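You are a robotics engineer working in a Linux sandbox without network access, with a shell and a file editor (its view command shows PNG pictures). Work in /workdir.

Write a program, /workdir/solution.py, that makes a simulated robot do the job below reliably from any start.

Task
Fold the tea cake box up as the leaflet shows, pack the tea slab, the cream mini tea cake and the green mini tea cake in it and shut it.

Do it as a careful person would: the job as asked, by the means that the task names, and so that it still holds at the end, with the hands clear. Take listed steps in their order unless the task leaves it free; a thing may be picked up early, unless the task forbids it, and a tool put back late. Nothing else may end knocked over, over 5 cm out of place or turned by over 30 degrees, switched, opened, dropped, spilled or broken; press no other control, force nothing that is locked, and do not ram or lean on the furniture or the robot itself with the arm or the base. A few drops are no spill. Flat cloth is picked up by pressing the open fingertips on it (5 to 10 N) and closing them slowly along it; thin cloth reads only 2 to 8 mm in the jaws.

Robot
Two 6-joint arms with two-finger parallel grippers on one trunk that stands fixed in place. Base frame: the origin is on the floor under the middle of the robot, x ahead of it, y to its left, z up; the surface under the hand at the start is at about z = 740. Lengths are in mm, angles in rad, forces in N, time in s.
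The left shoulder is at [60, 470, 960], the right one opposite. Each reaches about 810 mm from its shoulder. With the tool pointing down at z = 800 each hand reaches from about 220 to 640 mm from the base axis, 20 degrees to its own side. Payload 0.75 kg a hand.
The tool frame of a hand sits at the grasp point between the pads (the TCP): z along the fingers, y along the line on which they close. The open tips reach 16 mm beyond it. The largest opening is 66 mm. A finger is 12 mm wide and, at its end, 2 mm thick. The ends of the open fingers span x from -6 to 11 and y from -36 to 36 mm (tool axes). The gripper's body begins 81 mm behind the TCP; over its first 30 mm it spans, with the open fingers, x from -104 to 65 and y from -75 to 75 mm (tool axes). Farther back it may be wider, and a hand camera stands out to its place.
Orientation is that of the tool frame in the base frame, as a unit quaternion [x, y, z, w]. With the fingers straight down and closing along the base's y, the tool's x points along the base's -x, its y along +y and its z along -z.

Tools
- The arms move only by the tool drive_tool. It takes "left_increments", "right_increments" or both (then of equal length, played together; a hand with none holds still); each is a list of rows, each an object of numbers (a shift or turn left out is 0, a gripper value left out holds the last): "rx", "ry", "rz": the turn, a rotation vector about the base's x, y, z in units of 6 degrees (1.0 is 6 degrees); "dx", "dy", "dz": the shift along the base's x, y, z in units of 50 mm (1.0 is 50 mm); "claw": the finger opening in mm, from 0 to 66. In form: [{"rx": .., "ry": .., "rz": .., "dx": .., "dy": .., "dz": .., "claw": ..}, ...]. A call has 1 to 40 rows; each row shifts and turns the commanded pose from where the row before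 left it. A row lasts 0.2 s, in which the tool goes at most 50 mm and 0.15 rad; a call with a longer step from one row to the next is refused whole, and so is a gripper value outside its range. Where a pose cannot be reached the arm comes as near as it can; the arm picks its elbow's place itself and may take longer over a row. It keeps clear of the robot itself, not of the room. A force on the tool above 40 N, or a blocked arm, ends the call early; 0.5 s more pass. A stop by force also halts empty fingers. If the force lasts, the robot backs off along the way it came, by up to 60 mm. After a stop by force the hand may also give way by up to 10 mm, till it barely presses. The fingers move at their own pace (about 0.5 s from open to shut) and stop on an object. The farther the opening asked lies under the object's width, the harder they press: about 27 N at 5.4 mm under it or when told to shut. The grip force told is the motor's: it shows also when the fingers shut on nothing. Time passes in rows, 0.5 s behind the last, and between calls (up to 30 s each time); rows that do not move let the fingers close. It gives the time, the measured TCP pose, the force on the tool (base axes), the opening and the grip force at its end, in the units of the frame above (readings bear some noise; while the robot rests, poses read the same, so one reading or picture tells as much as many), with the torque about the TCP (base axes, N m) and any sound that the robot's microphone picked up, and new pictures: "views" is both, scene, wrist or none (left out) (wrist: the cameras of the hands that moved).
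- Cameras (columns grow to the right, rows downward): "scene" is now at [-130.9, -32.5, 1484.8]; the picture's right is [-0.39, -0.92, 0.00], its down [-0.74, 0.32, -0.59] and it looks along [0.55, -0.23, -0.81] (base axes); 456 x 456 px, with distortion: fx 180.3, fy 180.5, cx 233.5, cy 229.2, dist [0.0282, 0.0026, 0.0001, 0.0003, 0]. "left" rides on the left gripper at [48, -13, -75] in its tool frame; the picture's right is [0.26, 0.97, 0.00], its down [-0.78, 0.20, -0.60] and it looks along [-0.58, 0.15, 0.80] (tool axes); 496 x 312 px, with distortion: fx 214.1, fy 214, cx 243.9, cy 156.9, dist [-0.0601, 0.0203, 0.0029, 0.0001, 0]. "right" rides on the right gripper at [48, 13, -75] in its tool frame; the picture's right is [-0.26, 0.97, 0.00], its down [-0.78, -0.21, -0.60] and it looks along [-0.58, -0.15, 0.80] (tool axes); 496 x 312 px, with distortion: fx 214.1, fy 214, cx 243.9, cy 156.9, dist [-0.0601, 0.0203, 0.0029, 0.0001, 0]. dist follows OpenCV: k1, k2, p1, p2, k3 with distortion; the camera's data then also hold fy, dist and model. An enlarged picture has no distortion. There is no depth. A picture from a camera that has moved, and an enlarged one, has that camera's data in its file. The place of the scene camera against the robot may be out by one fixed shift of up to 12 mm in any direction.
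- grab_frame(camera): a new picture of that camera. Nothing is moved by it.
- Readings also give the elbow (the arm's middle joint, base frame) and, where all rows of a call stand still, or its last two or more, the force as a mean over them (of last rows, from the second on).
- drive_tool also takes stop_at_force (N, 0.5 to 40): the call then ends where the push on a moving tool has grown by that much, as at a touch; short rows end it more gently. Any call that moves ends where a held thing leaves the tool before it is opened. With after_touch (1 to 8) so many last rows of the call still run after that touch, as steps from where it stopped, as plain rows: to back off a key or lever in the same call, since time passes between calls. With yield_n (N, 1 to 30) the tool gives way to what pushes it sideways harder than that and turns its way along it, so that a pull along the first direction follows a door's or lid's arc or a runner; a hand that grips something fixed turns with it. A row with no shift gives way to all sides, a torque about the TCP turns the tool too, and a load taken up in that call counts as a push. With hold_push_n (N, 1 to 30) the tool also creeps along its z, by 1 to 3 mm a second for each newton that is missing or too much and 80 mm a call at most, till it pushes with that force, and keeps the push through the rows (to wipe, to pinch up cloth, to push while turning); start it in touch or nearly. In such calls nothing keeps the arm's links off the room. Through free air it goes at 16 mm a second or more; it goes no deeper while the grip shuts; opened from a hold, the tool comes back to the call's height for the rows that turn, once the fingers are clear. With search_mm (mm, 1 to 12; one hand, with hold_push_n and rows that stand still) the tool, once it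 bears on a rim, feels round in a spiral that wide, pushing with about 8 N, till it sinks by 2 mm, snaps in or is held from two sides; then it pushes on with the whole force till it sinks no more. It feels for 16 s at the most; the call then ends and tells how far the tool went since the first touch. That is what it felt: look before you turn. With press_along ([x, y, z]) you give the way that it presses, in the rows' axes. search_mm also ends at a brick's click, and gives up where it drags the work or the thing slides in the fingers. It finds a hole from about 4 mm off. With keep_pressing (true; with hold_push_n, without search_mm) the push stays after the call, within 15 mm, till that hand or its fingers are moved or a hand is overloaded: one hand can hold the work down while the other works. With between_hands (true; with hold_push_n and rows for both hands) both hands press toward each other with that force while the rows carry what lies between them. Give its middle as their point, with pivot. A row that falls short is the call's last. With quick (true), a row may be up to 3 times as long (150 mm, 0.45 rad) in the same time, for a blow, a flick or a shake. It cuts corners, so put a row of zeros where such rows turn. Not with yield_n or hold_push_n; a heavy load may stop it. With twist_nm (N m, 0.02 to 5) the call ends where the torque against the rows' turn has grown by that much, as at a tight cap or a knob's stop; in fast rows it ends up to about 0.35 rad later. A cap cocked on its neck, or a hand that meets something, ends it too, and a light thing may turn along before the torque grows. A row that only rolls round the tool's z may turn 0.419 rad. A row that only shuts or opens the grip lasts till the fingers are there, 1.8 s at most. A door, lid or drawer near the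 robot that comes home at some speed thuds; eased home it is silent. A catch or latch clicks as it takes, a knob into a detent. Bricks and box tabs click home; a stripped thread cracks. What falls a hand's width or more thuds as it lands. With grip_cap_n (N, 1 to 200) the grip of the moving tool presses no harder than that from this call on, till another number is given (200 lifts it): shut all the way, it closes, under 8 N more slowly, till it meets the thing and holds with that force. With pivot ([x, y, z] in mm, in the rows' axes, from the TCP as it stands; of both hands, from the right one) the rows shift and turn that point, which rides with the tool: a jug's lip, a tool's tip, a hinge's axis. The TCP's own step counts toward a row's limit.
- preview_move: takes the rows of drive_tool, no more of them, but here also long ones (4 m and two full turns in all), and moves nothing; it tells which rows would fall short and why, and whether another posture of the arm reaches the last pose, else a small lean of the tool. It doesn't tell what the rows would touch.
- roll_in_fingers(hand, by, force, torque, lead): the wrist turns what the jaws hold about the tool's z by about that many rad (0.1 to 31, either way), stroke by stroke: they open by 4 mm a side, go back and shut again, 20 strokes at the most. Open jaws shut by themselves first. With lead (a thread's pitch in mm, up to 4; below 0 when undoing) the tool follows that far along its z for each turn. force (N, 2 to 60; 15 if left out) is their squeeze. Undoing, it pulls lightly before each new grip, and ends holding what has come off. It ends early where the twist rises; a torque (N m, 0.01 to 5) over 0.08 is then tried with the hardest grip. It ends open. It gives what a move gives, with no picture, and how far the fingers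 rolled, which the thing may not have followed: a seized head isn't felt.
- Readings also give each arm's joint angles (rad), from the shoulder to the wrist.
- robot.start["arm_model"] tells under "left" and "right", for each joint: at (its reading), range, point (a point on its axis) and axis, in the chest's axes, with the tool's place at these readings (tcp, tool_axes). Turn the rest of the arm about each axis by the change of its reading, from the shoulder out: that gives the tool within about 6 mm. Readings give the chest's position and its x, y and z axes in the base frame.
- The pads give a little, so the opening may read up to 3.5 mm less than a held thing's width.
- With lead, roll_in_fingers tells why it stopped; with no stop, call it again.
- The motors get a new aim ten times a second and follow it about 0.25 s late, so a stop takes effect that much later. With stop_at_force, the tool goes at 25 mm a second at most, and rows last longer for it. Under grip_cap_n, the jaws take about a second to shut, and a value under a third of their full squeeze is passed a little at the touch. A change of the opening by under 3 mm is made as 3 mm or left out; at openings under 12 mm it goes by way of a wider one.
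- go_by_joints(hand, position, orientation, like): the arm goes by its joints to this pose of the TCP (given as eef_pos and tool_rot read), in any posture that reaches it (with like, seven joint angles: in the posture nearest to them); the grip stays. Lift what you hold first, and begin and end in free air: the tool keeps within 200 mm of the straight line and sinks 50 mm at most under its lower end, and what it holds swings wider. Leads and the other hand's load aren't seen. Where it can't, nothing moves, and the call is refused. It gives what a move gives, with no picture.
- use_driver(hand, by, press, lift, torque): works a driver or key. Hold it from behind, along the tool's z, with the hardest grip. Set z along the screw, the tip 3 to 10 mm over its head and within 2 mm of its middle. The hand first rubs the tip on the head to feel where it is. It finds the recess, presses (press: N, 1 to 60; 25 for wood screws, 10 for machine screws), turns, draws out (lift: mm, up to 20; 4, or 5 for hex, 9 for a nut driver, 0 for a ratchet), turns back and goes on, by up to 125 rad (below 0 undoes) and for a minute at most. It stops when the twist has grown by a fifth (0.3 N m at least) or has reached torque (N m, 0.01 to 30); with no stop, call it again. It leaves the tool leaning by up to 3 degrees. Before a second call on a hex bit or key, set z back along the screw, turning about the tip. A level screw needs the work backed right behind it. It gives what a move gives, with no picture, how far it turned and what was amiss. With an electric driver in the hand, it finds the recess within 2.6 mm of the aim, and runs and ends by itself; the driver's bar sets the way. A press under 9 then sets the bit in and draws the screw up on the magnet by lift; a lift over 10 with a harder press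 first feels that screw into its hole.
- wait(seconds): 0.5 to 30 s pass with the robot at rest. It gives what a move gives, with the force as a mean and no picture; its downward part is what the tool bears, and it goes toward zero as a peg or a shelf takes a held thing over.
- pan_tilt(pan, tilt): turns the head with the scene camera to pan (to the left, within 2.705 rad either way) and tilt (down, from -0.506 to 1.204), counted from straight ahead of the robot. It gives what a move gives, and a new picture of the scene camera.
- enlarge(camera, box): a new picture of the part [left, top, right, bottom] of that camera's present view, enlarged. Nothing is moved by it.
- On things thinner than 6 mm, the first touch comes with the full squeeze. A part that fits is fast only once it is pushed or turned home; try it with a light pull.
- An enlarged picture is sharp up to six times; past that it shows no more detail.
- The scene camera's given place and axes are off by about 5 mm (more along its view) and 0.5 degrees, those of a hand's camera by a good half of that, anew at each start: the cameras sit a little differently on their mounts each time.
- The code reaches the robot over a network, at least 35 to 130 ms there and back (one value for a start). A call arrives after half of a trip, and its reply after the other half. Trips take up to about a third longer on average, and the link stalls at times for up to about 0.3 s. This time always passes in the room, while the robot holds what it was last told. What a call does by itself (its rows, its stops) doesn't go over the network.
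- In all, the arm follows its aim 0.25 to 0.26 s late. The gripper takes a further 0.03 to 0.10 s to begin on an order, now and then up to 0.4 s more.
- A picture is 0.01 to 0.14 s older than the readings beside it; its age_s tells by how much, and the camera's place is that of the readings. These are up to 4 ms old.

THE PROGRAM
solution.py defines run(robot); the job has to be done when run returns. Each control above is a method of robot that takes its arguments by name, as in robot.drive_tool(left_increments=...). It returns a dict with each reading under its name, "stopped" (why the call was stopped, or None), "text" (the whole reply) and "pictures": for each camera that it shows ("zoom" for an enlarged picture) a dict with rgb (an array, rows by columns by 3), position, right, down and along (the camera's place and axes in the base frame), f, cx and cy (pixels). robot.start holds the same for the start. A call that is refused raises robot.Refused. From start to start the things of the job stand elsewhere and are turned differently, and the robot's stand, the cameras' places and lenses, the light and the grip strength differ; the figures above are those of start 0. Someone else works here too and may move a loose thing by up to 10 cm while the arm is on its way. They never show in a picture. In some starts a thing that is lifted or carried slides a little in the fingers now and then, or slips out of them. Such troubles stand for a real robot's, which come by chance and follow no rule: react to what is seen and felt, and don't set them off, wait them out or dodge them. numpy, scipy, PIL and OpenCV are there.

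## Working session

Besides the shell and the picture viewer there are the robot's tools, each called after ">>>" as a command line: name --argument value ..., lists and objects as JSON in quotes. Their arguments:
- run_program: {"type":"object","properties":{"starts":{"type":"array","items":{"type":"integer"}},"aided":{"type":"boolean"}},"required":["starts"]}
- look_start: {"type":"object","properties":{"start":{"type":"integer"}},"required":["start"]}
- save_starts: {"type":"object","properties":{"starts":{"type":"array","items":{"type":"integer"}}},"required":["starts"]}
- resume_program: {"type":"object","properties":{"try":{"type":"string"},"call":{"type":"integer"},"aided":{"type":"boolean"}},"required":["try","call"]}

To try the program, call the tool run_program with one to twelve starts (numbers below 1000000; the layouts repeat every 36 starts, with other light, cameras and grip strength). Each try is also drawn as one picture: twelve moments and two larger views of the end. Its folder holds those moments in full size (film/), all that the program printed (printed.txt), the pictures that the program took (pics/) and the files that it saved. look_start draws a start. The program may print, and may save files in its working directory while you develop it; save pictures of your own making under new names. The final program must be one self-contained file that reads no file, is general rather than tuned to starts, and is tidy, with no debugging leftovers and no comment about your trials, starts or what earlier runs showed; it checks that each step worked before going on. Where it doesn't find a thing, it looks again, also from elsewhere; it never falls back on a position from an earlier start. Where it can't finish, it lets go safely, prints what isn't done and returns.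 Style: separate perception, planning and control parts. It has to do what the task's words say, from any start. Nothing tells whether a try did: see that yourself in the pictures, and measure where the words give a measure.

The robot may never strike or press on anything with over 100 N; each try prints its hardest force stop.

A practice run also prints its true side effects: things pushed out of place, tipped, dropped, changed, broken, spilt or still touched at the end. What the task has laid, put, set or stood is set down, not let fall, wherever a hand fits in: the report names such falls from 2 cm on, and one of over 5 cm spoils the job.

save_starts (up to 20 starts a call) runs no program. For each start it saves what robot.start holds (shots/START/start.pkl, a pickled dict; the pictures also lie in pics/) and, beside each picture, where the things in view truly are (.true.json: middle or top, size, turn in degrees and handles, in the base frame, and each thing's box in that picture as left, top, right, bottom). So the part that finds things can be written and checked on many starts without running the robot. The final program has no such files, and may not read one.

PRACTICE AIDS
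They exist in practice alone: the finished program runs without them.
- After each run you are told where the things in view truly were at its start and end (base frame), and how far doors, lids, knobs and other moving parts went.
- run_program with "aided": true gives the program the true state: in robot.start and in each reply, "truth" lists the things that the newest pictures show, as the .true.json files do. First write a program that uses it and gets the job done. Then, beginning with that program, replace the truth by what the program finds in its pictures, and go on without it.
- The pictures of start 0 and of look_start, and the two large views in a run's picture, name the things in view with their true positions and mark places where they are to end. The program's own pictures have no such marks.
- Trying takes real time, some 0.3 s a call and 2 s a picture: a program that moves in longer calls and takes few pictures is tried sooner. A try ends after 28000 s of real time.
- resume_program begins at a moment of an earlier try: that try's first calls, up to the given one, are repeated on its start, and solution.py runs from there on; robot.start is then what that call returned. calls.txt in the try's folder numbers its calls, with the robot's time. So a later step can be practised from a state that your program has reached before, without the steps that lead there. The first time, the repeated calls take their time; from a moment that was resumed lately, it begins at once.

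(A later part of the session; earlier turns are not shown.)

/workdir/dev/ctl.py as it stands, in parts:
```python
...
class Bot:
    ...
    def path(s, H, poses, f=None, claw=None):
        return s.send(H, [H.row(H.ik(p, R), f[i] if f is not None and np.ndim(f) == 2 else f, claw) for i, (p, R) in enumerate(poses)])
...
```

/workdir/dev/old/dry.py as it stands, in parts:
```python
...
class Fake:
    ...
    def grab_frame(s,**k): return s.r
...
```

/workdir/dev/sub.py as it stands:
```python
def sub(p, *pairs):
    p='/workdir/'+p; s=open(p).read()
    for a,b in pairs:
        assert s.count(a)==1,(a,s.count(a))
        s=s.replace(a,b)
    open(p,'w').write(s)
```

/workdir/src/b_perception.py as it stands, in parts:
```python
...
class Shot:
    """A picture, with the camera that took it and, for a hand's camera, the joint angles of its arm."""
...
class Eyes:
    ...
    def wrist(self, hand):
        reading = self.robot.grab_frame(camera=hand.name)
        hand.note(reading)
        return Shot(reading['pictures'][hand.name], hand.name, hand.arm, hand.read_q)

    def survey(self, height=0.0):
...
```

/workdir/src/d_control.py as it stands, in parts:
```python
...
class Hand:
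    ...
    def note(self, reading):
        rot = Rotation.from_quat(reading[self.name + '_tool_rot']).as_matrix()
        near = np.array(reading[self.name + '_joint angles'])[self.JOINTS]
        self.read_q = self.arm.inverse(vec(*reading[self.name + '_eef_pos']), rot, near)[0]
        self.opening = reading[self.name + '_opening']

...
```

```bash
cd /workdir && cat src/c_planning.py && cat src/e_job.py
```

```text
# ---------------------------------------------------------------------------------------------------------------------
# Planning
# ---------------------------------------------------------------------------------------------------------------------

PLATE_EDGE, PLATE_TOP = 185, 833  # the robot's own base plate
GRIP_HEIGHT = 9  # of the pads over the underside of a piece of tea

BACK_HINGE, LID_HINGE = vec(-66.5, 1.4), vec(-66.5, 51.9)  # (y, z) in the box's frame, with the back wall upright
LATCHED = {'front wall': 89.5, 'wall top': 82, 'inner wall': 98, 'far side': 89, 'near side': 89,
           'far front ear': 90, 'near front ear': 90}
SHUT = {'back wall': 88, 'lid': 93, 'flap': 86}

Station = namedtuple('Station', 'from_plate from_edge from_back farthest y')
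STATIONS = {  # the room that each piece of work needs about the middle of the box, and where both hands reach it
    'far side': Station(115, 60, 204, 372, 55), 'near side': Station(223, 175, 112, 480, 55),
    'far ear': Station(145, 90, 185, 400, 55), 'near ear': Station(200, 90, 125, 440, 55),
    'inner wall': Station(155, 95, 170, 395, 47),
    'far wing': Station(130, 90, 196, 395, 115), 'near wing': Station(210, 165, 112, 470, 115),
    'flap': Station(155, 95, 112, 470, 115), 'inside': Station(165, 95, 140, 402, 45)}


def from_own_side(side, lean):
    """Tool axes of a hand that leans in from its own side, with its camera block underneath."""
    return attitude(90 * side, -90 * side, lean)


def ray(way, angle):
    """The direction that rises by `angle` from the level direction `way`."""
    return way * cosd(angle) + Z * sind(angle)


def rearward(angle):
    """The direction (y, z) that rises by `angle` from the lid's side of the box."""
    return vec(-cosd(angle), sind(angle))


class Crease:
    """How a flat panel is folded, in the box's frame: the outer finger of one hand bites its free edge,
    pries it up and pushes it over, while the other hand holds the blank down."""

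    def __init__(self, panel, hand, hinge, length, held_at, lift, least, over=170, lean=24):
        self.panel, self.hand, self.length, self.held_at = panel, hand, length, held_at
        self.lift, self.least, self.over = lift, least, over
        self.hinge, self.way = vec(*hinge, 0), vec(*PANELS[panel][2], 0)
        across = self.way[0] != 0
        self.rot = turnd(np.cross(Z, self.way), 9.5) @ (from_own_side(SIDES[hand], lean) if across else attitude(0))
        self.opening, self.bite = (66, 10) if across else (35, 8)
        self.tip = (HEEL if across else TIP) + np.sign(self.rot[:, 1] @ self.way) * self.opening / 2 * Y
        self.start = self.hinge + (length + 8) * self.way


CREASES = {crease.panel: crease for crease in (
    Crease('far side', 'left', (96.5, 35), 50.5, (0, -20), lift=4.5, least=65),
    Crease('near side', 'right', (-96.5, -35), 50.5, (0, 20), lift=4.5, least=65),
    Crease('inner wall', 'left', (42, 121), 51, (15, -40), lift=6, least=65),
    Crease('far wing', 'right', (92.7, -193), 41.8, (0, -142), lift=4.5, least=84),
    Crease('near wing', 'right', (-92.7, -193), 41.8, (0, -142), lift=4.5, least=84, lean=14),
    Crease('flap', 'right', (-25, -240), 41, (15, -142), lift=7, least=47, over=120))}


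class Ear:
    """How an ear is swung in, in the box's frame: the hand on its side of the box does it."""

    LEANS = {'far back ear': 27, 'near back ear': 5, 'far front ear': 15, 'near front ear': 0}

    def __init__(self, panel):
        end, side = panel.split()[:2]
        self.panel, self.wall, self.station, self.front = panel, end + ' side', end + ' ear', side == 'front'
        self.hand, self.held_at, self.least = ('left', (0, -110), 72) if self.front else ('right', (0, 95), 87)
        self.signs = vec(ENDS[end], SIDES[self.hand], 1)
        self.rot = from_own_side(SIDES[self.hand], self.LEANS[panel])
        self.tip = TIP + np.sign(self.rot[0, 1] * ENDS[end]) * 33 * Y

    def sweep(self, angle):
        """Where the outer fingertip is when the ear has come round by `angle`. It pushes low, so that
        the side wall stays upright, and rises on the way, so that the ear clears the floor."""
        hinge = vec(np.interp(angle, [45, 90, 130], [99.5, 100.5, 96.5]), 63, np.interp(angle, [20, 90], [12, 28]))
        return self.signs * (hinge + 47 * vec(-sind(angle), cosd(angle), 0))

    def squeeze(self, angle, outer):
        """Middle and opening of jaws whose inner finger draws the ear on toward the side wall."""
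        inner = 95 - 42 * sind(angle) + 1.4 * cosd(angle)
        opening = min(66, outer - inner)
        along = 63 + 42 * cosd(angle) + np.interp(angle, [110, 160], [6, 0])
        return self.signs * vec(inner + opening / 2, along, 26), opening


def calibration_views(side, box):
    """Poses of a hand over the blank that between them show how each of its joints is off."""
    arm, facing = Arm(side), 90 * side
    anchor = vec(min(box.pose[0], 420), box.pose[1] - 50, TABLE)
    for (x, y, z), rot in (((0, -30, 130), from_own_side(side, 28)), ((70, -60, 70), from_own_side(side, 30)),
                           ((-50, 50, 110), attitude(0, -facing, 10)), ((-50, -20, 110), attitude(0, -facing, 45)),
                           ((10, 40, 110), attitude(160 - 20 * side, 0, 20)),
                           ((-20, 100, 120), attitude(-facing, -facing, 10))):
        for back in range(12):
            point = anchor + vec(x, y * side, z) + back * vec(-10, 20 * side, 0)
            if arm.inverse(point - rot @ TIP, rot)[1] > 0.08:
                yield point, rot
                break


def columns(points, step=20):
    """Points, and more of them straight down to the table."""
    stack = np.vstack([points - drop * Z for drop in range(0, 260, step)])
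    return stack[stack[:, 2] > TABLE + 2]


Transfer = namedtuple('Transfer', 'take put spot')  # the tool's axes at both ends, and the pose that the tea gets


class Bench:
    """The free strip of the table, and where on it the box and the tea can go."""

    SPOTS = {'tea slab': [(8, -36)], 'cream cake': [(37.5, 19), (-37.5, 19)], 'green cake': [(-37.5, 19), (37.5, 19)]}
    LANE = -262  # the blank keeps to the left of this y

    def __init__(self, clutter):
        lane = clutter[abs(clutter[:, 1]) < 260, 0]
        self.edge, self.back = lane[lane < 340].max(initial=230), lane[lane > 480].min(initial=760)
        self.clutter = clutter[(clutter[:, 0] > self.edge + 20) & (clutter % 12 == clutter[:1] % 12).all(1)]
        plate = [(x, y, PLATE_TOP) for x in (PLATE_EDGE, PLATE_EDGE - 30) for y in range(-640, 200, 20)]
        self.fixtures = columns(np.vstack([plate, np.c_[self.clutter, [TABLE + 250] * len(self.clutter)]]), 30)
        self.arm = Arm(SIDES['right'])

    def station(self, work, box):
        """The pose that the box has to be brought to for a piece of work, or None if it lies well."""
        need, (x, y, yaw) = STATIONS[work], box.pose
        high = min(self.back - need.from_back, need.farthest)
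        low = min(max(PLATE_EDGE + need.from_plate, self.edge + need.from_edge), high + 10)
        if low - 6 <= x <= high + 6 and abs(y - need.y) < 9 and abs(yaw) < 4.5:
            return None
        margin = min(8, (high - low) / 2)
        return vec(np.clip(x, low + margin, high - margin), need.y, 0)

    def drag_spots(self, box):
        """Where each hand presses on the blank to slide it, and how it leans; the right one only if it reaches."""
        for spot, lean in itertools.product(((0, -190), (0, -228))[:1 + (box.folds['flap'] < 15)], (12, 20, 28, 34)):
            rot = from_own_side(self.arm.side, lean)
            if min(self.arm.inverse(box.at(*spot, z) - rot @ HEEL, rot)[1] for z in (0, 80)) > 0.13:
                return {'left': ((0, -25), 20), 'right': (spot, lean)}
        return {'left': ((0, -50), 20)}

    def in_the_way(self, tea):
        x, y, _ = tea.placed(tea.pose, tea.corners).T
        return ((y > self.LANE) & (x < max(self.edge + 175, 410) + 185)).any()

    def inside(self, tea, box):
        """Whether a piece of tea lies within the walls of the box."""
        x, y, _ = box.local(tea.placed(tea.pose, tea.corners)).T
        return abs(x).max() < 98 and y.min() > -65.5 and y.max() < 62

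    def spots_in(self, box, tea, others):
        spots = [vec(*box.at(x, y, 0)[:2], box.pose[2], TABLE + CARD) for x, y in self.SPOTS[tea.name]]
        return [spot for spot in spots if self.distance(tea, spot, others) > 1.5][:1]

    def spots_aside(self, tea, others):
        """Places for a piece of tea to wait in, clear of the blank's lane."""
        spots = [vec(x, y, 0, TABLE) for x in range(max(self.edge + 70, 340), min(self.back - 70, 540), 30)
                 for y in range(self.LANE - 45, -500, -25)]
        free = [min(self.distance(tea, spot, others), np.linalg.norm(self.clutter - spot[:2], axis=1).min(initial=1e3) - 70,
                    45) - np.linalg.norm(spot[:2] - tea.pose[:2]) / 50 for spot in spots]
        return [spots[k] for k in np.argsort(free)[::-1][:5] if free[k] > 10]

    @staticmethod
    def distance(tea, spot, others):
        rim = tea.placed(spot, tea.rim)[:, None, :2]
        gaps = [np.linalg.norm(rim - other.placed(other.pose, other.rim)[:, :2], axis=2).min()
                * (np.linalg.norm(spot[:2] - other.pose[:2]) > 45) for other in others]
        return min(gaps, default=1e3)

    def awkwardness(self, point, rot, opening, obstacles):
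        """Grows as the right hand, with its pads at this pose, nears obstacles or the ends of its joints."""
        position = point - rot @ PADS
        q, room = self.arm.inverse(position, rot)
        if room < 0.06 or q[4] < 0.25:
            return np.inf
        near = obstacles[np.linalg.norm(obstacles - position + 80 * rot[:, 2], axis=1) < 180]
        gap = hand_gap(hand_blocks(self.arm.side, opening), position, rot, near)
        return 20 / min(gap, 25) + 0.15 / min(room, 0.4) + 0.4 / min(q[4], 0.7) if gap > 1 else np.inf

    def grips(self, tea, pose, opening, obstacles, twists=((0, 0),)):
        """The ways that the hand can hold a piece of tea at a pose: cost, lean and tool axes."""
        point = vec(*pose[:2], pose[3] + GRIP_HEIGHT)
        facings = range(0, 360, 15) if tea.round else (pose[2], pose[2] + 180)
        for facing, lean, (skew, tilt) in itertools.product(facings, (-20, 0, 12, 20, 28, 35), twists):
            rot = turnd(Z, facing + skew) @ turnd(X, tilt) @ attitude(0, 180, lean)
            cost = self.awkwardness(point, rot, opening, obstacles) + abs(skew) / 6 + abs(tilt) / 3 + abs(lean - 20) / 80
            if cost < np.inf:
                yield cost, lean, rot

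    def passable(self, tea, transfer, height, obstacles):
        """Whether the hand can carry a piece straight from where it lies to its spot."""
        spin, last = rotvec(transfer.put @ transfer.take.T), None
        for t in np.linspace(0, 1, 9):
            point = vec(*(tea.pose + (transfer.spot - tea.pose) * t)[:2], TABLE + height + GRIP_HEIGHT)
            rot = from_rotvec(spin * t) @ transfer.take
            q = self.arm.inverse(point - rot @ PADS, rot)[0]
            if self.awkwardness(point, rot, 66, obstacles) > 6 or (last is not None and abs(q - last).max() > 1):
                return False
            last = q
        return True

    def transfer(self, tea, spots, height, box, others):
        """The best way to take a piece of tea to one of the spots, or None."""
        edges = box.placed(EDGE_PANELS, EDGE_POINTS)
        rims = [other.placed(other.pose, other.rim) for other in others]
        obstacles = np.vstack([self.fixtures, columns(np.vstack([edges[edges[:, 2] > TABLE + 8], *rims]))])
        twists = [(0, 0)] if tea.round else list(itertools.product(range(-24, 25, 12), (-12, 0, 12)))
        takes = list(self.grips(tea, tea.pose, 66, obstacles, twists))
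        ways = [(cost + more + rank / 5 + np.linalg.norm(rotvec(put @ take.T)) / 2, Transfer(take, put, spot))
                for rank, spot in enumerate(spots) for cost, lean, put in self.grips(tea, spot, tea.width + 7, obstacles)
                for more, same, take in takes if same == lean]
        ways.sort(key=lambda way: way[0])
        return next((way for _, way in ways[:150] if self.passable(tea, way, height, obstacles)), None)


# ---------------------------------------------------------------------------------------------------------------------
# The job
# ---------------------------------------------------------------------------------------------------------------------

def apart(pose, other):
    """How far apart two poses of a thing are, with a degree counted as 2 mm."""
    return np.linalg.norm(pose[:2] - other[:2]) + 2 * abs(wrapped(pose[2] - other[2], 180))


class Job:
    """The steps of the job. Each one is tried until a look with the hands clear shows that it is done."""

    TRIES = 5

    def __init__(self, robot):
        self.belief = Belief()
        self.eyes, self.moves, self.bench = Eyes(robot, self.belief), Moves(robot, self.belief), None
        self.teas = [Tea(name) for name in ('tea slab', 'cream cake', 'green cake')]

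    def steps(self):
        ears = [Ear(f'{end} {side} ear') for end in ENDS for side in ('back', 'front')]
        return [('find the things', self.prepare),
                *((f'fold the {end} side wall', self.fold, CREASES[end + ' side']) for end in ENDS),
                *((f'fold the {ear.panel} in', self.fold_ear, ear) for ear in ears),
                ('crease the inner wall', self.fold, CREASES['inner wall']),
                ('roll the front wall over the ears', self.build_front),
                *((f'fold the {panel}', self.fold, CREASES[panel]) for panel in ('far wing', 'near wing', 'flap')),
                *((f'pack the {tea.name}', self.pack, tea) for tea in self.teas),
                ('shut the lid', self.shut)]

    @property
    def box(self):
        return self.belief.box()

    def achieve(self, action, done, *details):
        """Repeat an action, with the number of the try, until `done` says that it has worked."""
        reason = 'it did not hold'
        for attempt in range(self.TRIES):
            try:
                action(attempt, *details)
                self.moves.park()
            except Trouble as trouble:
                reason = trouble
                self.moves.withdraw()
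            if done():
                return
        raise Trouble(reason)

    def look(self, *panels):
        """Find the box again and measure the folds of these panels."""
        if not self.eyes.track_box(panels):
            self.eyes.find_box(panels)
        return self.box.folds

    def confirm(self, hand):
        """With the hands poised, make sure that the box still lies where they were sent."""
        self.moves.go()
        before = self.belief['pose']
        if not (self.eyes.track_box() or self.eyes.sight_box(hand)) or apart(before, self.belief['pose']) > 15:
            raise Trouble('the box has moved')

    def pin(self, hand, holder, spot, force=Moves.HOLD):
        """Hold the blank down with one hand, and see from the other one where it now lies."""
        self.confirm(hand)
        self.moves.hold(holder, spot, force)
        self.moves.go()
        self.belief.loosen('pose', (1.5, 1.5, 0.5))
        if not self.eyes.sight_box(hand):
            self.confirm(hand)

    def prepare(self):
        self.moves.park()
        self.eyes.find_box()
        for hand in self.moves.hands:
            self.calibrate(hand)
        self.eyes.find_tea(*self.teas)
        self.bench = Bench(self.eyes.survey().not_table(self.box, self.teas))

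    def calibrate(self, hand):
        """Look at the flat blank from many sides, to learn where the hand truly is."""
        for _ in range(self.TRIES):
            before, sighted = copy.deepcopy(self.belief), 0
            for point, rot in calibration_views(hand.side, self.box):
                hand.swing(point, rot, 66)
                hand.shift(NONE, rows=2)
                self.moves.go()
                sighted += self.eyes.sight_box(hand, tries=8)
            self.moves.park()
            self.look()
            if sighted > 3 and apart(before['pose'], self.belief['pose']) < 25:
                return
            self.belief.adopt(before)
            self.eyes.find_box()
        raise Trouble(f'the {hand.name} camera does not make out the box')

    def station(self, work):
        """Slide the box to where there is room for a piece of work."""
        for _ in range(8):
            goal = self.bench.station(work, self.box)
            if goal is None:
                return
            self.clear_lane()
            spots = self.bench.drag_spots(self.box)
            hands = [hand for hand in self.moves.hands if hand.name in spots]
            for hand in hands:
                self.moves.poise_to_hold(hand, *spots[hand.name])
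            self.confirm(hands[0])
            for hand in hands:
                self.moves.hold(hand, spots[hand.name][0], 8)
            self.moves.go()
            self.moves.drag(hands, goal if len(hands) > 1 else vec(*goal[:2], self.box.pose[2]))
            self.moves.park()
            self.belief.guess('pose', goal)
            self.look()
        raise Trouble('the box cannot be brought within reach')

    def others(self, tea):
        return [other for other in self.teas if other is not tea]

    def clear_lane(self):
        """Set aside any tea that the blank would run into."""
        loose = [tea for tea in self.teas if not self.bench.inside(tea, self.box)]
        self.eyes.refind_tea(*loose)
        for tea in sorted(loose, key=lambda tea: tea.pose[1]):
            def done():
                self.eyes.refind_tea(tea)
                return not self.bench.in_the_way(tea)

            if self.bench.in_the_way(tea):
                self.achieve(self.set_aside, done, tea)

    def fold(self, crease):
        panels = [crease.panel] + [name for name in NAMES if PANELS[name][0] == crease.panel and 'ear' in name]
        self.achieve(self.try_fold, lambda: self.look(*panels)[crease.panel] >= crease.least, crease)

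    def try_fold(self, attempt, crease):
        moves, double = self.moves, crease.panel == 'inner wall'
        hand, holder = moves.pair(crease.hand)
        self.station(crease.panel)
        flat = self.box.folds[crease.panel] < 15
        moves.poise(hand, crease.tip, crease.start, crease.rot, crease.opening)
        if double and flat:
            moves.poise(holder, HEEL, (6, 81), attitude(-90, 75, 34), 0, height=90)
        else:
            moves.poise_to_hold(holder, crease.held_at)
        self.pin(hand, holder, (6, 81) if double and flat else crease.held_at)
        hinge = moves.touch_down(hand, crease)
        if flat:
            moves.pry(hand, holder, crease, hinge, crease.bite + 1.5 * attempt, up=40 if double else 30)
        if double and flat:
            moves.rise(holder, 25)
            holder.line(self.box.at(*crease.held_at, 25), self.box.rot @ from_own_side(holder.side, 28))
            moves.hold(holder, crease.held_at)
            moves.go()
        moves.push_over(hand, holder, crease, hinge)
        if double:
            self.belief.guess('wall top', 10, 3)

    def fold_ear(self, ear):
        self.achieve(self.try_ear, lambda: self.look(ear.wall, ear.panel, ear.wall)[ear.panel] >= ear.least, ear)

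    def try_ear(self, _, ear):
        moves = self.moves
        hand, holder = moves.pair(ear.hand)
        self.station(ear.station)
        fresh = self.box.folds[ear.panel] < 60
        moves.poise(hand, ear.tip, ear.sweep(-80), ear.rot, 66)
        moves.poise_to_hold(holder, ear.held_at)
        self.pin(hand, holder, ear.held_at, 12)
        if fresh:
            moves.swing_ear(hand, ear)
            self.belief.guess(ear.panel, 85, 5)
        if not (fresh and ear.front):
            moves.pinch_ear(hand, ear)
        if ear.front:
            moves.nudge_wall(hand, ear)

    def build_front(self):
        self.achieve(self.try_front, lambda: self.look('front wall')['front wall'] > 83)

    def try_front(self, _):
        moves, x, spot = self.moves, 35, (-40, -45)
        self.station('inner wall')
        start = self.box.folds['front wall']
        moves.poise(moves.left, TIP, (x, 123), attitude(0), 66, height=110)
        moves.poise_to_hold(moves.right, spot)
        self.pin(moves.left, moves.right, spot)
        if start < 30:
            moves.lift_front_wall(x)
        moves.raise_front_wall(x, start)
        moves.roll_inner_wall(x)
        if moves.latch(x) > 1:
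            for panel, fold in LATCHED.items():
                self.belief.guess(panel, fold, 1.5)

    def set_aside(self, _, tea):
        self.carry(tea, lambda: self.bench.spots_aside(tea, self.others(tea)), 28)

    def pack(self, tea):
        def done():
            self.look()
            self.eyes.refind_tea(tea)
            return self.bench.inside(tea, self.box)

        self.achieve(self.try_pack, done, tea)

    def try_pack(self, attempt, tea):
        self.station('inside')
        self.eyes.refind_tea(tea)

        def spots():
            return self.bench.spots_in(self.box, tea, self.others(tea))

        if self.bench.transfer(tea, spots(), 66, self.box, self.others(tea)):
            self.carry(tea, spots, 66)
        else:
            self.set_aside(attempt, tea)

    def carry(self, tea, spots, height):
        """Take a piece of tea to the best of some spots, looking closely before both the grip and the release."""
        moves, hand = self.moves, self.moves.right
        transfer = self.bench.transfer(tea, spots(), height, self.box, self.others(tea))
        if transfer is None:
            raise Trouble(f'the hand has no way to the {tea.name}')
        planned = tea.pose
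        moves.poise_over(tea, transfer.take)
        moves.over(tea.pose, transfer.take, 35)
        moves.go()
        if not self.eyes.track_tea(tea, self.eyes.wrist(hand)) or apart(planned, tea.pose) > 25:
            raise Trouble(f'the {tea.name} has moved')
        moves.take(tea, turnd(Z, 0 if tea.round else tea.pose[2] - planned[2]) @ transfer.take, height)
        moves.over(transfer.spot, transfer.put, height, pace=20)
        moves.go()
        if not moves.holds(tea):
            raise Trouble(f'the {tea.name} slipped out of the fingers')
        spot, held = transfer.spot, hand.where()[0] - GRIP_HEIGHT * Z
        tea.pose = vec(*held[:2], spot[2], held[2])
        self.eyes.track_tea(tea, self.eyes.wrist(hand), (4, 4, 4, 2))
        offset = vec(*tea.pose[:2], tea.pose[3]) - held
        moves.set_down(tea, spot, offset, self.box.along(0, 8 * (height > 50), 0))
        tea.pose = spot

    def shut(self):
        def done():
            folds = self.look('back wall', 'lid')
            return folds['back wall'] > 80 and folds['lid'] > 84

        self.achieve(self.try_shut, done)

    def try_shut(self, _):
        moves = self.moves
        self.station('inside')
        moves.poise(moves.left, TIP, (0, 55), attitude(0, -90, 45), 0, height=100)
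        moves.poise(moves.right, TIP, (0, -280), attitude(0, 90, 28), 34)
        self.confirm(moves.right)
        moves.brace_front()
        moves.go()
        self.belief.loosen('pose', (1.5, 1.5, 0.5))
        self.eyes.sight_box(moves.right)
        moves.lift_lid()
        moves.raise_lid(27)
        moves.tip_lid()
        moves.tuck_flap()
        for panel, fold in SHUT.items():
            self.belief.guess(panel, fold, 2)


def run(robot):
    job = Job(robot)
    steps = job.steps()
    for number, (_, step, *details) in enumerate(steps):
        try:
            step(*details)
        except Trouble as trouble:
            job.moves.withdraw()
            print(f'Stopped, because {trouble}. Not done:', '; '.join(what for what, *_ in steps[number:]))
            return
    print('The box is folded, packed and shut.')
```

```bash
cd /workdir && cat src/d_moves.py
```

```text
class Moves:
    """What the hands do with the box and the tea."""

    HOLD = 18  # the push that pins the blank down
    FULL_GRIP = 200

    def __init__(self, robot, belief):
        self.belief, self.driver = belief, Driver(robot, belief)
        self.left, self.right = self.hands = self.driver.hands

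    @property
    def box(self):
        return self.belief.box()

    def pair(self, name):
        """The hand of this name, and the other one."""
        return self.hands[::SIDES[name]]

    def go(self, **options):
        self.driver.go(**options)

    def grip(self, hand, force):
        self.go()
        hand.jaws(0, rows=8 if force < 8 else 6)
        self.go(grip_cap_n=force)

    def rise(self, hand, height):
        """Stop pushing and go straight up, as far as the arm can."""
        if hand.force.any():
            hand.push(NONE, rows=2)
        point, rot = hand.aim()
        for goal in np.arange(TABLE + height, point[2], -10):
            if hand.room(vec(*point[:2], goal), rot) > 0.025:
                return hand.line(vec(*point[:2], goal), pace=20)
        return None

    def park(self, *hands):
        """Take the hands out of the way and out of the scene camera's view."""
        for hand in hands or self.hands:
            self.rise(hand, 110)
            hand.tip, home = TIP, vec(330, 400 * hand.side, 990)
            if np.linalg.norm(hand.aim()[0] - home) > 20:
                hand.swing(home, from_own_side(hand.side, 10))
        self.go()
        if self.driver.unsure and not hands:
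            self.driver.zero()

    def withdraw(self):
        """Let go of whatever the hands are at, and park them."""
        self.driver.forget()
        for hand in self.hands:
            hand.shift(NONE, force=NONE, claw=hand.opening + 20 if hand.opening > 1.5 else None, rows=4)
        self.park()

    def poise(self, hand, tip, point, rot, opening, height=80):
        """Bring a point of the fingers over a place on the box."""
        box = self.box
        self.rise(hand, 70)
        hand.tip = tip
        hand.swing(box.at(*point[:2], height), box.rot @ rot, opening)

    def poise_to_hold(self, hand, spot, lean=28):
        self.poise(hand, HEEL, spot, self.box.rot.T @ from_own_side(hand.side, lean), 0)

    def hold(self, hand, spot, force=HOLD):
        """Come down on the flat card from above and pin it to the table."""
        box = self.box
        hand.line(box.at(*spot, max(15, hand.aim()[0][2] - TABLE)))
        hand.line(box.at(*spot, 15))
        hand.line(box.at(*spot, CARD), pace=4)
        hand.push(-force * Z)

    def drag(self, hands, goal, pace=12):
        """Slide the box over the table under the fingertips that press on it."""
        box, way = self.box, goal - self.box.pose
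        grips = [box.local(hand.aim()[0]) for hand in hands]
        count = 2 + int((np.linalg.norm(way[:2]) + 3 * abs(way[2])) / pace)
        for t in np.arange(1, count + 1) / count:
            x, y, yaw = box.pose + way * t
            for hand, grip in zip(hands, grips):
                point = vec(x, y, TABLE) + turnd(Z, yaw) @ grip
                hand.to(point, force=-8 * Z + 3.5 * unit(point - hand.aim()[0]))
        for hand in hands:
            hand.push(-8 * Z, rows=2)
        self.go()

    def touch_down(self, hand, crease):
        """Set the biting fingertip on the table beyond a panel's edge. Gives the crease's place at the height felt."""
        start = self.box.at(*crease.start)
        hand.line(start + 12 * Z)
        hand.line(start - 2.5 * Z, pace=3)
        hand.push(-4 * Z, rows=2)
        self.go()
        return vec(*self.box.at(*crease.hinge)[:2], hand.where()[0][2])

    def bite(self, hand, holder, crease, hinge, force):
        """Slide the fingertip against the panel's edge. Gives the crease's place as felt there."""
        way = self.box.along(*crease.way)
        hand.line(hinge + (crease.length + 8) * way, force=-2 * Z)
        hand.line(hinge + (crease.length - 1) * way, force=-3 * way - 1.5 * Z, rows=4)
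        hand.line(hinge + crease.length * way, force=-force * way, rows=3)
        holder.push(-self.HOLD * Z + force / 2 * way)
        self.go()
        return hinge + np.clip((hand.where()[0] - hinge) @ way - crease.length, -7, 7) * way

    def pry(self, hand, holder, crease, hinge, force, up=30):
        """Lift a flat panel by the friction on its edge, so that it keeps a gap that a fingertip can enter."""
        way, length = self.box.along(*crease.way), crease.length
        pivot = self.bite(hand, holder, crease, hinge, force)
        for angle in (2, 5, 8, 11, 14, 17, 21, 25, *range(30, up + 1, 5)):
            lift = crease.lift * np.interp(angle, [0, 10, 30], [0, 0.62, 0.95])
            hand.to(pivot + length * ray(way, angle), force=lift * ray(way, angle + 90) - force * ray(way, 0.8 * angle))
        self.go()
        reached = hand.where()[0] - pivot
        if np.degrees(np.arctan2(reached[2], reached @ way)) > up + 22:
            raise Trouble('the fingertip slipped off the edge')
        holder.push(-self.HOLD * Z, rows=2)
        hand.line(pivot + (length + 3) * ray(way, up - 8), force=NONE, rows=2)
        hand.line(pivot + (length + 10) * ray(way, up / 2), rows=2)
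        hand.line(hinge + (length + 8) * way, pace=3)
        self.go()

    def push_over(self, hand, holder, crease, hinge):
        """Push a panel far over, since the card springs back about half of the way."""
        way, force, inner = self.box.along(*crease.way), 0.6 * crease.bite, crease.length * 0.74
        pivot = self.bite(hand, holder, crease, hinge, force)
        for angle in (2, 5, 9, 14, 20, 26, 33, 40, 48, 56, 64, 74, 84, 94, *np.linspace(105, crease.over, 6)):
            push = (crease.lift * np.interp(angle, [0, 15, 30, 90], [0, 0.6, 0.9, 0.6]) * ray(way, angle + 90)
                    - np.interp(angle, [25, 60], [force, 0]) * ray(way, angle))
            radius = np.interp(angle, [30, 70], [crease.length, inner])
            hand.to(pivot + radius * ray(way, angle) + np.interp(angle, [90, 180], [0, 4]) * Z, force=push)
            holder.push(-self.HOLD * Z - (push @ way) / 2 * way, rows=1)
        if crease.over > 160:
            hand.line(pivot - inner * way + 4 * Z, force=-15 * Z, rows=4)
        self.go()
        holder.push(-self.HOLD * Z, rows=2)
        for angle in range(crease.over, 59, -15):
            hand.to(pivot + inner * ray(way, angle) + 4 * Z, force=NONE)
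        hand.shift(12 * way + 60 * Z)
        self.go()

    def swing_ear(self, hand, ear):
        box = self.box
        hand.tip = ear.tip
        hand.line(box.at(*ear.sweep(-80)[:2], 70), box.rot @ ear.rot, claw=66)
        hand.line(box.at(*ear.sweep(-80)))
        for angle in (*range(-65, 51, 12), *range(60, 161, 10)):
            hand.to(box.at(*ear.sweep(angle)), force=-1.5 * (angle > 0) * box.along(*ear.signs * vec(cosd(angle), sind(angle), 0)))
        for angle in (145, 130, 115):
            hand.to(box.at(*ear.sweep(angle)), force=NONE)
        hand.shift(45 * Z)
        self.go()

    def pinch_ear(self, hand, ear):
        """Fold an ear flat against its side wall, so that it stays square."""
        box = self.box

        def jaws_at(angle, outer, up=0):
            point, opening = ear.squeeze(angle, outer)
            hand.line(box.at(*point) + up * Z, box.rot @ ear.rot, claw=opening)

        hand.tip = TIP
        jaws_at(55, 132, up=48)
        jaws_at(55, 132)
        for angle in (65, 80, 95, 110, 120, 130, 140, 150, 160):
            jaws_at(angle, np.interp(angle, [90, 130, 160], [117.5, 109.5, 102.5]))
        hand.line(box.at(*ear.signs * vec(94, 21, 26)), claw=0, rows=6)
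        self.go(grip_cap_n=10)
        for angle in (160, 145, 130, 115, 100, 85, 75):
            jaws_at(angle, 120)
        hand.shift(48 * Z)
        self.go()

    def nudge_wall(self, hand, ear):
        """Push a side wall upright again after its ears have drawn it outward."""
        box, sign = self.box, ear.signs[0]
        hand.tip = ear.tip
        hand.line(box.at(sign * 127, 15, 74), claw=66)
        hand.line(box.at(sign * 127, 15, 32))
        hand.line(box.at(sign * 97.5, 15, 32), pace=6, force=box.along(-sign, 0, 0))
        hand.line(box.at(sign * 117, 15, 36), force=NONE)
        hand.shift(40 * Z)
        self.go()

    def lift_front_wall(self, x):
        """Pull the flat front wall up by the standing inner wall, so that it keeps a gap for a fingertip."""
        box, hand = self.box, self.left
        hand.tip = TIP
        hand.line(box.at(x, 123, 75), box.rot @ attitude(0), claw=45)
        hand.line(box.at(x, 123, 32))
        self.grip(hand, self.FULL_GRIP)
        for angle in range(5, 46, 5):
            hand.to(box.at(x, 64.5 + 57 * cosd(angle), 31.4 + 57 * sind(angle)), force=5 * Z)
        hand.line(box.at(x, 114, 54), force=NONE)
        hand.jaws(66, rows=3)
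        self.go()

    def straddle(self, x, outer, inner, **how):
        """Put the left fingertips at two places (y, z) across the front wall."""
        box, span = self.box, outer - inner
        self.left.tip = TIP
        self.left.line(box.at(x, *(outer + inner) / 2), box.rot @ attitude(0, -90, np.degrees(np.arctan2(-span[1], span[0]))),
                       claw=min(66, np.linalg.norm(span)), **how)

    def raise_front_wall(self, x, start):
        """Raise the front wall from the fold `start` with the outer finger; the inner one comes over the inner wall."""
        def jaws_at(angle, radius, back=0.0, **how):
            lean = np.interp(angle, [10, 40, 90], [30, 36, 48])
            outer = vec(66.5, 1.4) + radius * vec(cosd(angle), sind(angle)) + 3 * vec(sind(angle), -cosd(angle))
            outer += back * vec(sind(lean), cosd(lean))
            self.straddle(x, outer, outer + 66 * vec(-cosd(lean), sind(lean)), **how)

        if start < 30:
            self.straddle(x, vec(144, 40), vec(79, 51))
            jaws_at(6, 70)
            first = 8
        else:
            first = start - 10
            jaws_at(first, 44, back=60)
        for angle in np.linspace(first, 88, 10):
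            push = 3 * (angle > first) * self.box.along(0, -sind(angle), cosd(angle))
            jaws_at(angle, np.interp(angle, [10, 50], [50, 44]), force=push)
        self.go()

    def roll_inner_wall(self, x):
        """Press the inner wall down over the ears, keeping the inner fingertip near its free edge."""
        hand, root = self.left, vec(65.5, 57)

        def jaws_at(angle, force):
            inner = root + np.interp(angle, [55, 90], [46, 42]) * vec(-sind(angle), cosd(angle))
            self.straddle(x, vec(70, np.interp(angle, [55, 120, 180], [45, 30, 17])),
                          inner + 2.4 * vec(cosd(angle), sind(angle)), force=-force * Z, rows=2)

        def reached():
            self.go()
            point, rot = hand.where()
            y, z = self.box.local(point - rot[:, 1] * hand.opening / 2)[1:] - root
            return np.degrees(np.arctan2(-y, z)) % 360

        for angle in (55, 70, 90):
            jaws_at(angle, 4 * (angle > 80))
        angle, force = reached(), 6
        for _ in range(14):
            if angle > 160:
                return
            jaws_at(min(178, angle + 12), force)
            before, angle = angle, reached()
            if angle < before + 7:
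                force = min(force + 4, 20)
        raise Trouble('the inner wall does not go down')

    def latch(self, x):
        """The right hand presses the wall's top down while the left one pinches the tabs over their slots.
        Gives the number of clicks heard."""
        box, left, right = self.box, self.left, self.right
        left.line(box.at(x, 66, 9), box.rot @ attitude(0, 180, 6), pace=3, force=NONE, claw=16)
        self.rise(right, 70)
        right.line(box.at(-82, 57.5, 72), box.rot @ attitude(-85, 65, 20), claw=0)
        right.line(box.at(-82, 57.5, 62))
        self.driver.settle(right)
        self.driver.clicks = 0
        for force in (29, 31, 33):
            right.line(box.at(-82, 57.5, 54.5), force=-force * Z, rows=6)
            self.grip(left, self.FULL_GRIP)
            left.jaws(30)
            self.go()
            if self.driver.clicks > 1:
                break
        right.push(NONE)
        left.jaws(60)
        self.park(right)
        return self.driver.clicks

    def over(self, pose, rot, height, **how):
        """Bring the right hand's pads to `height` above where they would hold a piece of tea at this pose."""
        self.right.line(vec(*pose[:2], pose[3] + GRIP_HEIGHT + height), rot, **how)

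    def poise_over(self, tea, rot):
        self.right.tip = PADS
        self.right.swing(vec(*tea.pose[:2], TABLE + GRIP_HEIGHT + 75), rot, 66)
        self.go()

    def holds(self, tea):
        return tea.width - 9 < self.right.opening < tea.width + 5

    def take(self, tea, rot, height):
        """Pick a piece of tea up with a grip that leaves no dent."""
        self.over(tea.pose, rot, 24)
        self.driver.settle(self.right)
        self.over(tea.pose, rot, 0, pace=8)
        self.grip(self.right, 4.5)
        if not self.holds(tea):
            raise Trouble('the fingers missed it')
        self.over(tea.pose, rot, height, pace=12)

    def set_down(self, tea, spot, offset=NONE, slide=NONE):
        """Lower what the right hand holds onto a spot, coming in `slide` beside it, and let go.
        `offset` is how far it lies off the middle of the pads."""
        hand, point = self.right, vec(*spot[:2], spot[3] + GRIP_HEIGHT) - offset
        hand.line(vec(*(point + slide)[:2], hand.aim()[0][2]))
        self.driver.settle(hand)
        hand.line(point + slide + 5 * Z, pace=10)
        hand.line(point + 3 * Z, pace=3)
        hand.line(point - Z, rows=2)
        hand.jaws(tea.width + 7)
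        hand.shift(75 * Z, pace=10)
        self.go()

    def across(self, y, z):
        return self.box.at(0, y, z)

    def brace_front(self):
        """Pin the box down by the inner corner of its front wall."""
        self.left.line(self.across(53, 64))
        self.left.line(self.across(53, 51.5), pace=3)
        self.left.push(self.box.along(0, -1, -12))

    def lift_lid(self):
        """Pull the lid and the back wall up by the flap, so that they keep a gap for the fingers."""
        hand = self.right

        def pose(angle):
            lean = max(28 - angle, -13)
            return self.across(*BACK_HINGE + 174 * rearward(angle) + 17 * rearward(90 - lean)), self.box.rot @ attitude(0, 90, lean)

        point, rot = pose(0)
        hand.line(point - 70 * rot[:, 2], rot, claw=34)
        hand.line(point)
        self.grip(hand, 15)
        for angle in (*range(3, 73, 3), *range(67, 31, -5)):
            hand.to(*pose(angle))
        hand.jaws(50)
        hand.shift(40 * Z)
        self.go()

    def raise_lid(self, start):
        """Push the lid and the back wall upright from underneath, beginning at the fold `start`."""
        hand, box = self.right, self.box

        def pose(angle, radius=150):
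            lean = np.interp(angle, [55, 90], [62, 36])
            gap = 2 + 25 * np.tan(np.radians(max(0, 113 - lean - angle)))
            return self.across(*BACK_HINGE + radius * rearward(angle) + gap * rearward(angle - 90)), box.rot @ attitude(0, 90, lean)

        hand.line(self.across(-285, 180), box.rot @ attitude(0, 90, 15), claw=0)
        hand.line(*pose(start, 200))
        hand.line(*pose(start))
        for angle in np.linspace(start + 3, 90, 13):
            hand.to(*pose(angle), force=1.5 * box.along(0, *rearward(angle + 90)))
        self.go()

    def lower_lid(self, angle, force, brace=0.0, radius=None):
        """Queue a row that pushes the lid to this fold with the upper finger; the lower one backs the back wall."""
        radius = radius or np.interp(angle, [5, 45, 59, 60, 90], [98, 56, 46, 57, 61])
        upper = LID_HINGE + radius * rearward(90 + angle) + 2 * rearward(angle)
        lean, opening = np.interp(angle, [60, 75, 90], [36, 23, 9]), np.interp(angle, [10, 35], [0, 66])
        self.right.to(self.across(*upper - opening / 2 * vec(cosd(lean), sind(lean))), self.box.rot @ attitude(0, 90, lean),
                      force=self.box.along(0, *force * rearward(angle + 180) + vec(brace, 0)), claw=opening)

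    def tip_lid(self):
        """Bring the upright lid forward until its flap hangs over the front wall."""
        for angle in (*range(0, 31, 5), *range(33, 58, 3)):
            self.lower_lid(angle, 2 + angle / 30)
        self.go()
        if np.linalg.norm(self.right.lag()) > 14:
            raise Trouble('the lid jams')
        for radius in (46, 49, 52, 55, 57):
            self.lower_lid(60, 4, radius=radius)
        self.go()

    def tuck_flap(self):
        """The left hand turns the flap in behind the front wall while the right one presses the lid home."""
        left, right, box = self.left, self.right, self.box

        def on_flap(lid, fold):
            return self.across(*LID_HINGE + 123 * rearward(90 + lid) + 29 * rearward(90 + lid + fold) + 2.5 * rearward(lid + fold))

        left.push(NONE, rows=2)
        for point in (self.across(76, 66), self.across(90, 105), on_flap(60, 40)):
            left.line(point)
        self.go()
        for fold in (*range(48, 81, 8), *range(85, 110, 4)):
            force = np.interp(fold, [55, 109], [0, 4.5])
            left.to(on_flap(60, fold), force=force * box.along(0, *rearward(240 + fold)))
            self.lower_lid(60, 4, 0.7 * force)
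        self.go()
        for angle in range(62, 73, 2):
            self.lower_lid(angle, 4, 3.2)
            left.to(on_flap(angle, 109))
        for angle in (74, 76, 78):
            self.lower_lid(angle, 5, 3.2)
            left.to(self.across(53.5, 60), force=box.along(0, -4.5, -1))
        self.go()
        for share in (0.66, 0.33, 0):
            self.lower_lid(78, 5, 3.2 * share)
            left.to(self.across(61.5 - 8 * share, 61), force=box.along(0, -4.5 * share, 0))
        left.shift(box.along(0, 25, 8), pace=8)
        self.go()
        for angle in range(80, 91, 2):
            self.lower_lid(angle, 7)
        right.push(-12 * Z)
        self.go()
        right.push(NONE, rows=2)
        right.shift(box.along(0, -3, 8), pace=2)
        right.shift(box.along(0, -10, 50))
        self.go()
```

```bash
cd /workdir && cat dev/debug.py dev/b.py dev/sub.py; ls runs | tail -8
```

```text
# ===== debug layer (development only) =====
import base64, inspect, json, pickle, sys, time as _time
np.set_printoptions(precision=1, suppress=True, linewidth=200)
SHORT = {'left side': 'FS', 'right side': 'NS', 'left front ear': 'Ffe', 'right front ear': 'Nfe', 'left back ear': 'Fbe', 'right back ear': 'Nbe', 'front wall': 'fw', 'wall top': 'top', 'inner wall': 'inn', 'back wall': 'bw', 'lid': 'lid', 'left lid wing': 'Fw', 'right lid wing': 'Nw', 'lid flap': 'flap'}
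MINE = dict(zip(['far side', 'near side', 'far front ear', 'near front ear', 'far back ear', 'near back ear', 'front wall', 'wall top', 'inner wall', 'back wall', 'lid', 'far wing', 'near wing', 'flap'], SHORT.values()))
class D:
    log = open('log.txt', 'w', buffering=1); calls = 0; t = 0; ang = {}; last = {}; box = None; teas = []; n = 0; job = None; reading = {}; rgb = None; heard = ''
def say(*a, loud=False):
    print(f'{D.calls:3d}', *a, file=D.log)
    if loud: print(f'{D.calls:3d}', *a)
def take_truth(r):
    teas = []
    for t in r.get('truth') or []:
        if t['name'] == 'tea cake box': D.box = vec(*t['centre'][:2], (t['yaw'] % 360) - 180); D.tilt = t.get('tilt')
        elif 'now' in t and t['name'][13:] in SHORT: D.ang[SHORT[t['name'][13:]]] = t['now']
        elif t['name'] in ('tea slab', 'mini tea cake'): teas.append((t['name'], vec(*t['centre']), t.get('yaw')))
    if teas: D.teas = teas
def changes():
    out = []
    for k, v in D.ang.items():
        if abs(v - D.last.get(k, 0)) > .9: out.append(f'{k}={v:.0f}'); D.last[k] = v
    if D.box is not None and (abs(D.box - D.last.get('box', 0)).max() > 1.5 or D.tilt): out.append(f'box={D.box.astype(int).tolist()}' + (f' TILT {D.tilt}' if D.tilt else '')); D.last['box'] = D.box
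    out.append(D.heard); D.heard = ''
    return ' '.join(out)
class Proxy:
    def __init__(s, robot): s.robot = robot; s.start = robot.start; s.Refused = robot.Refused; take_truth(robot.start)
    def __getattr__(s, name):
        def call(**k):
            D.calls += 1
            r = getattr(s.robot, name)(**k); D.t = r.get('time', D.t); take_truth(r)
            if name == 'drive_tool': D.reading = r
            if r.get('heard'): D.heard += f" HEARD {r['heard']}"
            if r.get('stopped'): say('STOP', r['stopped'][:110], loud='held thing' not in r['stopped'])
            for p in (r.get('pictures') or {}).values(): D.rgb = p['rgb']
            return r
        return call
def caller():
    f = sys._getframe(2); names = []
    while f and len(names) < 2:
        if f.f_code.co_name not in ('go', 'achieve', '<lambda>', 'reached', 'done', 'find', 'search'): names.append(f.f_code.co_name)
        f = f.f_back
    return '<'.join(names)
_go = Driver.go
def go(self, **o):
    moved = [h for h in self.hands if h.path]
    if not moved: return
    try: _go(self, **o)
    finally:
        b = self.hands[0].belief.box()
        say(caller(), *[f"{h.name[0].upper()}{b.local(h.where()[0]).round().astype(int).tolist()} e{-h.lag() @ b.rot} F{np.round(D.reading[h.name + '_force']).astype(int).tolist()} o{h.opening:.0f}".replace(', ', ',') for h in moved], changes())
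Driver.go = go
def draw(pixels, marks, tag):
    k = 2 if D.rgb.shape[1] < 600 else 1
    im = cv2.resize(np.uint8(D.rgb)[..., ::-1], None, fx=k, fy=k, interpolation=cv2.INTER_CUBIC)
    for u, m in zip(pixels, marks): cv2.circle(im, tuple(np.round((u + .5) * k - .5).astype(int).tolist()), 1, (0, 255, 0) if m else (255, 0, 0), -1)
    cv2.imwrite(f'o{D.calls:03d}_{tag}.jpg', im, [cv2.IMWRITE_JPEG_QUALITY, 85])
_fit = Belief.fit
def fit(self, shot, reaches, tries=1):
    f = _fit(self, shot, reaches, tries); D.fit = f; D.shot = shot
    return f
Belief.fit = fit
def watch_box(name):
    old = getattr(Eyes, name)
    def new(self, *a, **k):
        t0 = _time.process_time(); ok = old(self, *a, **k); f, b = D.fit, self.belief
        box, cam = b.box(f.values), b.camera(D.shot, f.values); o = BoxOutline(cam, box); draw(o.pixels(cam, box), o.rim, D.shot.source)
        panels = a[0] if name == 'track_box' and a else ()
        say(f"  {name}<{caller()} {'ok' if ok else 'FAIL'} share {f.share:.2f} hits {f.hits} pose {box.pose}" + (f' err {box.pose - D.box}' if D.box is not None else ''),
            *[f'{MINE[p]}={box.folds[p]:.0f}' + (f'({D.ang[MINE[p]]:.0f})' if MINE[p] in D.ang else '') for p in dict.fromkeys(panels)], f'{_time.process_time() - t0:.1f}s', changes())
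        return ok
    setattr(Eyes, name, new)
watch_box('track_box'); watch_box('sight_box')
_Fit = Fit.__init__
def Fit_init(self, *a, **k):
    _Fit(self, *a, **k); D.fits = getattr(D, 'fits', [])[-5:] + [self]
Fit.__init__ = Fit_init
_track_tea = Eyes.track_tea
def track_tea(self, tea, shot, *a):
    before = tea.pose; ok = _track_tea(self, tea, shot, *a); f = max(D.fits, key=lambda f: f.merit); cam = self.belief.camera(shot)
    o = TeaOutline(tea, cam, f.values); draw(o.pixels(cam, f.values), [0] * 999, 'tea')
    true = min(D.teas, key=lambda t: np.linalg.norm(t[1][:2] - f.values[:2])) if D.teas else None
    say(f"  track_tea<{caller()} {tea.name} {shot.source} {'ok' if ok else 'FAIL'} share {f.share:.2f} hits {f.hits} pose {f.values} shift {f.values - before}" + (f' true {true[1]} {true[2]}' if true else ''))
    return ok
Eyes.track_tea = track_tea
_find_tea = TopView.find_tea
def find_tea(self, tea):
    r = _find_tea(self, tea); say('  find_tea', tea.name, r[0], f'{r[1]:.2f}'); return r
TopView.find_tea = find_tea
_transfer = Bench.transfer
def transfer(self, tea, spots, *a):
    t0 = _time.process_time(); r = _transfer(self, tea, spots, *a)
    show = lambda rot: f'facing {np.degrees(np.arctan2(-rot[1, 0], -rot[0, 0])):.0f} lean {np.degrees(np.arccos(-rot[2, 2])):.0f}'
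    say('  transfer', tea.name, tea.pose, len(spots), r and f'{show(r.take)} -> {r.spot} {show(r.put)}', f'{_time.process_time() - t0:.1f}s'); return r
Bench.transfer = transfer
_withdraw = Moves.withdraw
def withdraw(self):
    say('TROUBLE', sys.exc_info()[1], loud=True); _withdraw(self)
Moves.withdraw = withdraw
def snapshot(job):
    return dict(values=job.belief.values, cov=job.belief.covariance, bench=job.bench and dict(job.bench.__dict__, arm=None, fixtures=None), teas=[t.pose for t in job.teas], unsure=job.moves.driver.unsure,
                hands=[{k: getattr(h, k) for k in ('q', 'drag', 'force', 'commanded', 'queued', 'tip')} for h in job.moves.hands], calls=D.calls)
def restore(job, s):
    job.belief.values, job.belief.covariance = s['values'], s['cov']; job.moves.driver.unsure = s['unsure']
    job.bench = Bench(s['bench']['clutter']); job.bench.edge, job.bench.back = s['bench']['edge'], s['bench']['back']
    for t, p in zip(job.teas, s['teas']): t.pose = p
    for h, v in zip(job.moves.hands, s['hands']): h.__dict__.update(v)
_steps = Job.steps
def steps(job):
    def watched(k, what, step):
        def run(*a):
            pickle.dump(snapshot(job), open(f'step{k:02d}.pkl', 'wb')); say(f'=== {k} {what} t={D.t:.0f}'); c = D.calls
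            step(*a)
            if k == 0: say('bench', job.bench.edge, job.bench.back, 'box', job.belief['pose'], loud=True)
        return run
    D.job = job; out = [(what, watched(k, what, step), *rest) for k, (what, step, *rest) in enumerate(_steps(job))]
    if RESUME: restore(job, pickle.loads(base64.b64decode(RESUME)))
    return out[FIRST:LAST + 1]
Job.steps = steps
_run = run
def run(robot):
    if RESUME: D.calls = pickle.loads(base64.b64decode(RESUME))['calls']
    try: _run(Proxy(robot))
    finally:
        if D.job: pickle.dump(snapshot(D.job), open(f'step{LAST + 1:02d}.pkl', 'wb'))
        say(f'end t={D.t:.0f}', D.job and ' '.join(f'{MINE[k]}={v:.0f}' for k, v in D.job.box.folds.items() if k != 'floor'), loud=True)
#!/usr/bin/env python3
# b.py final | b.py [-l LAST] [-r RUNDIR FIRST] [-x extra.py] : builds solution.py
import sys, glob, base64, pickle
a = sys.argv[1:]
s = ''.join(open(f).read() for f in sorted(glob.glob('/workdir/src/[a-e]_*.py')))
if a != ['final']:
    opt = lambda k, n=1: a[a.index(k) + n] if k in a else None
    first, resume = 0, None
    if '-r' in a:
        d = glob.glob(f'/workdir/runs/{opt("-r")}*')[0]; first = int(opt('-r', 2)); raw = open(f'{d}/step{first:02d}.pkl', 'rb').read()
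        resume = base64.b64encode(raw).decode(); print('resume', d.split('/')[-1], 'at call', pickle.loads(raw)['calls'])
    s += open('/workdir/dev/debug.py').read() + f'FIRST, LAST, RESUME = {first}, {opt("-l") or 98}, {resume!r}\n'
    if '-x' in a: s += open(opt('-x')).read()
open('/workdir/solution.py', 'w').write(s)
def sub(p, *pairs):
    p='/workdir/'+p; s=open(p).read()
    for a,b in pairs:
        assert s.count(a)==1,(a,s.count(a))
        s=s.replace(a,b)
    open(p,'w').write(s)
046_start4
046_start5
046_start6
047_start5
048_start1
048_start5
048_start7
048_start8
```

```bash
cd /workdir && python3 - <<'EOF'
import sys; sys.path.insert(0,'dev')
from sub import sub
sub('src/b_perception.py',("""        reading = self.robot.grab_frame(camera=hand.name)
        hand.note(reading)
        return Shot(reading['pictures'][hand.name], hand.name, hand.arm, hand.read_q)
""","""        return Shot(self.robot.grab_frame(camera=hand.name)['pictures'][hand.name], hand.name, hand.arm, hand.read_q)
"""))
EOF
python3 dev/b.py -l 1; cat runs/048_start5/log.txt; cat runs/048_start5/calls.txt | cut -c1-200
```

```text
  1 === 0 find the things t=1
  2 park<prepare L[331,399,248] e[ 1.2 -1.3 -2.3] F[5,-1,2] o66 R[330,-400,249] e[-0.  -0.2 -1.1] F[4,1,2] o66 box=[394, 104, -3] 
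  3 zero<park L[330,401,248] e[ 0.4  0.6 -2.2] F[5,0,2] o66 R[331,-400,249] e[ 1.  -0.2 -0.8] F[5,0,1] o66 
  4 zero<park L[331,402,244] e[ 0.7  1.6 -6. ] F[-4,1,-3] o66 R[330,-400,246] e[ 0.1  0.  -4.1] F[-4,-2,-2] o66 
  6   track_box<find_box<prepare ok share 1.00 hits 378 pose [397.2 105.8  -2.9] err [3.2 1.8 0.1] 0.9s 
  7 calibrate<prepare L[4,-83,133] e[ 0.3 -3.   3.1] F[-5,5,0] o66 
  8 end t=15 fw=0 top=0 inn=0 bw=0 lid=0 flap=0 FS=0 Ffe=0 Fbe=0 Fw=0 NS=0 Nfe=0 Nbe=0 Nw=0
1 1.2 s pan_tilt
2 4.8 s drive_tool
3 7.0 s drive_tool
4 9.2 s drive_tool
5 9.3 s enlarge
6 10.4 s enlarge
7 15.3 s drive_tool
8 15.4 s grab_frame
```

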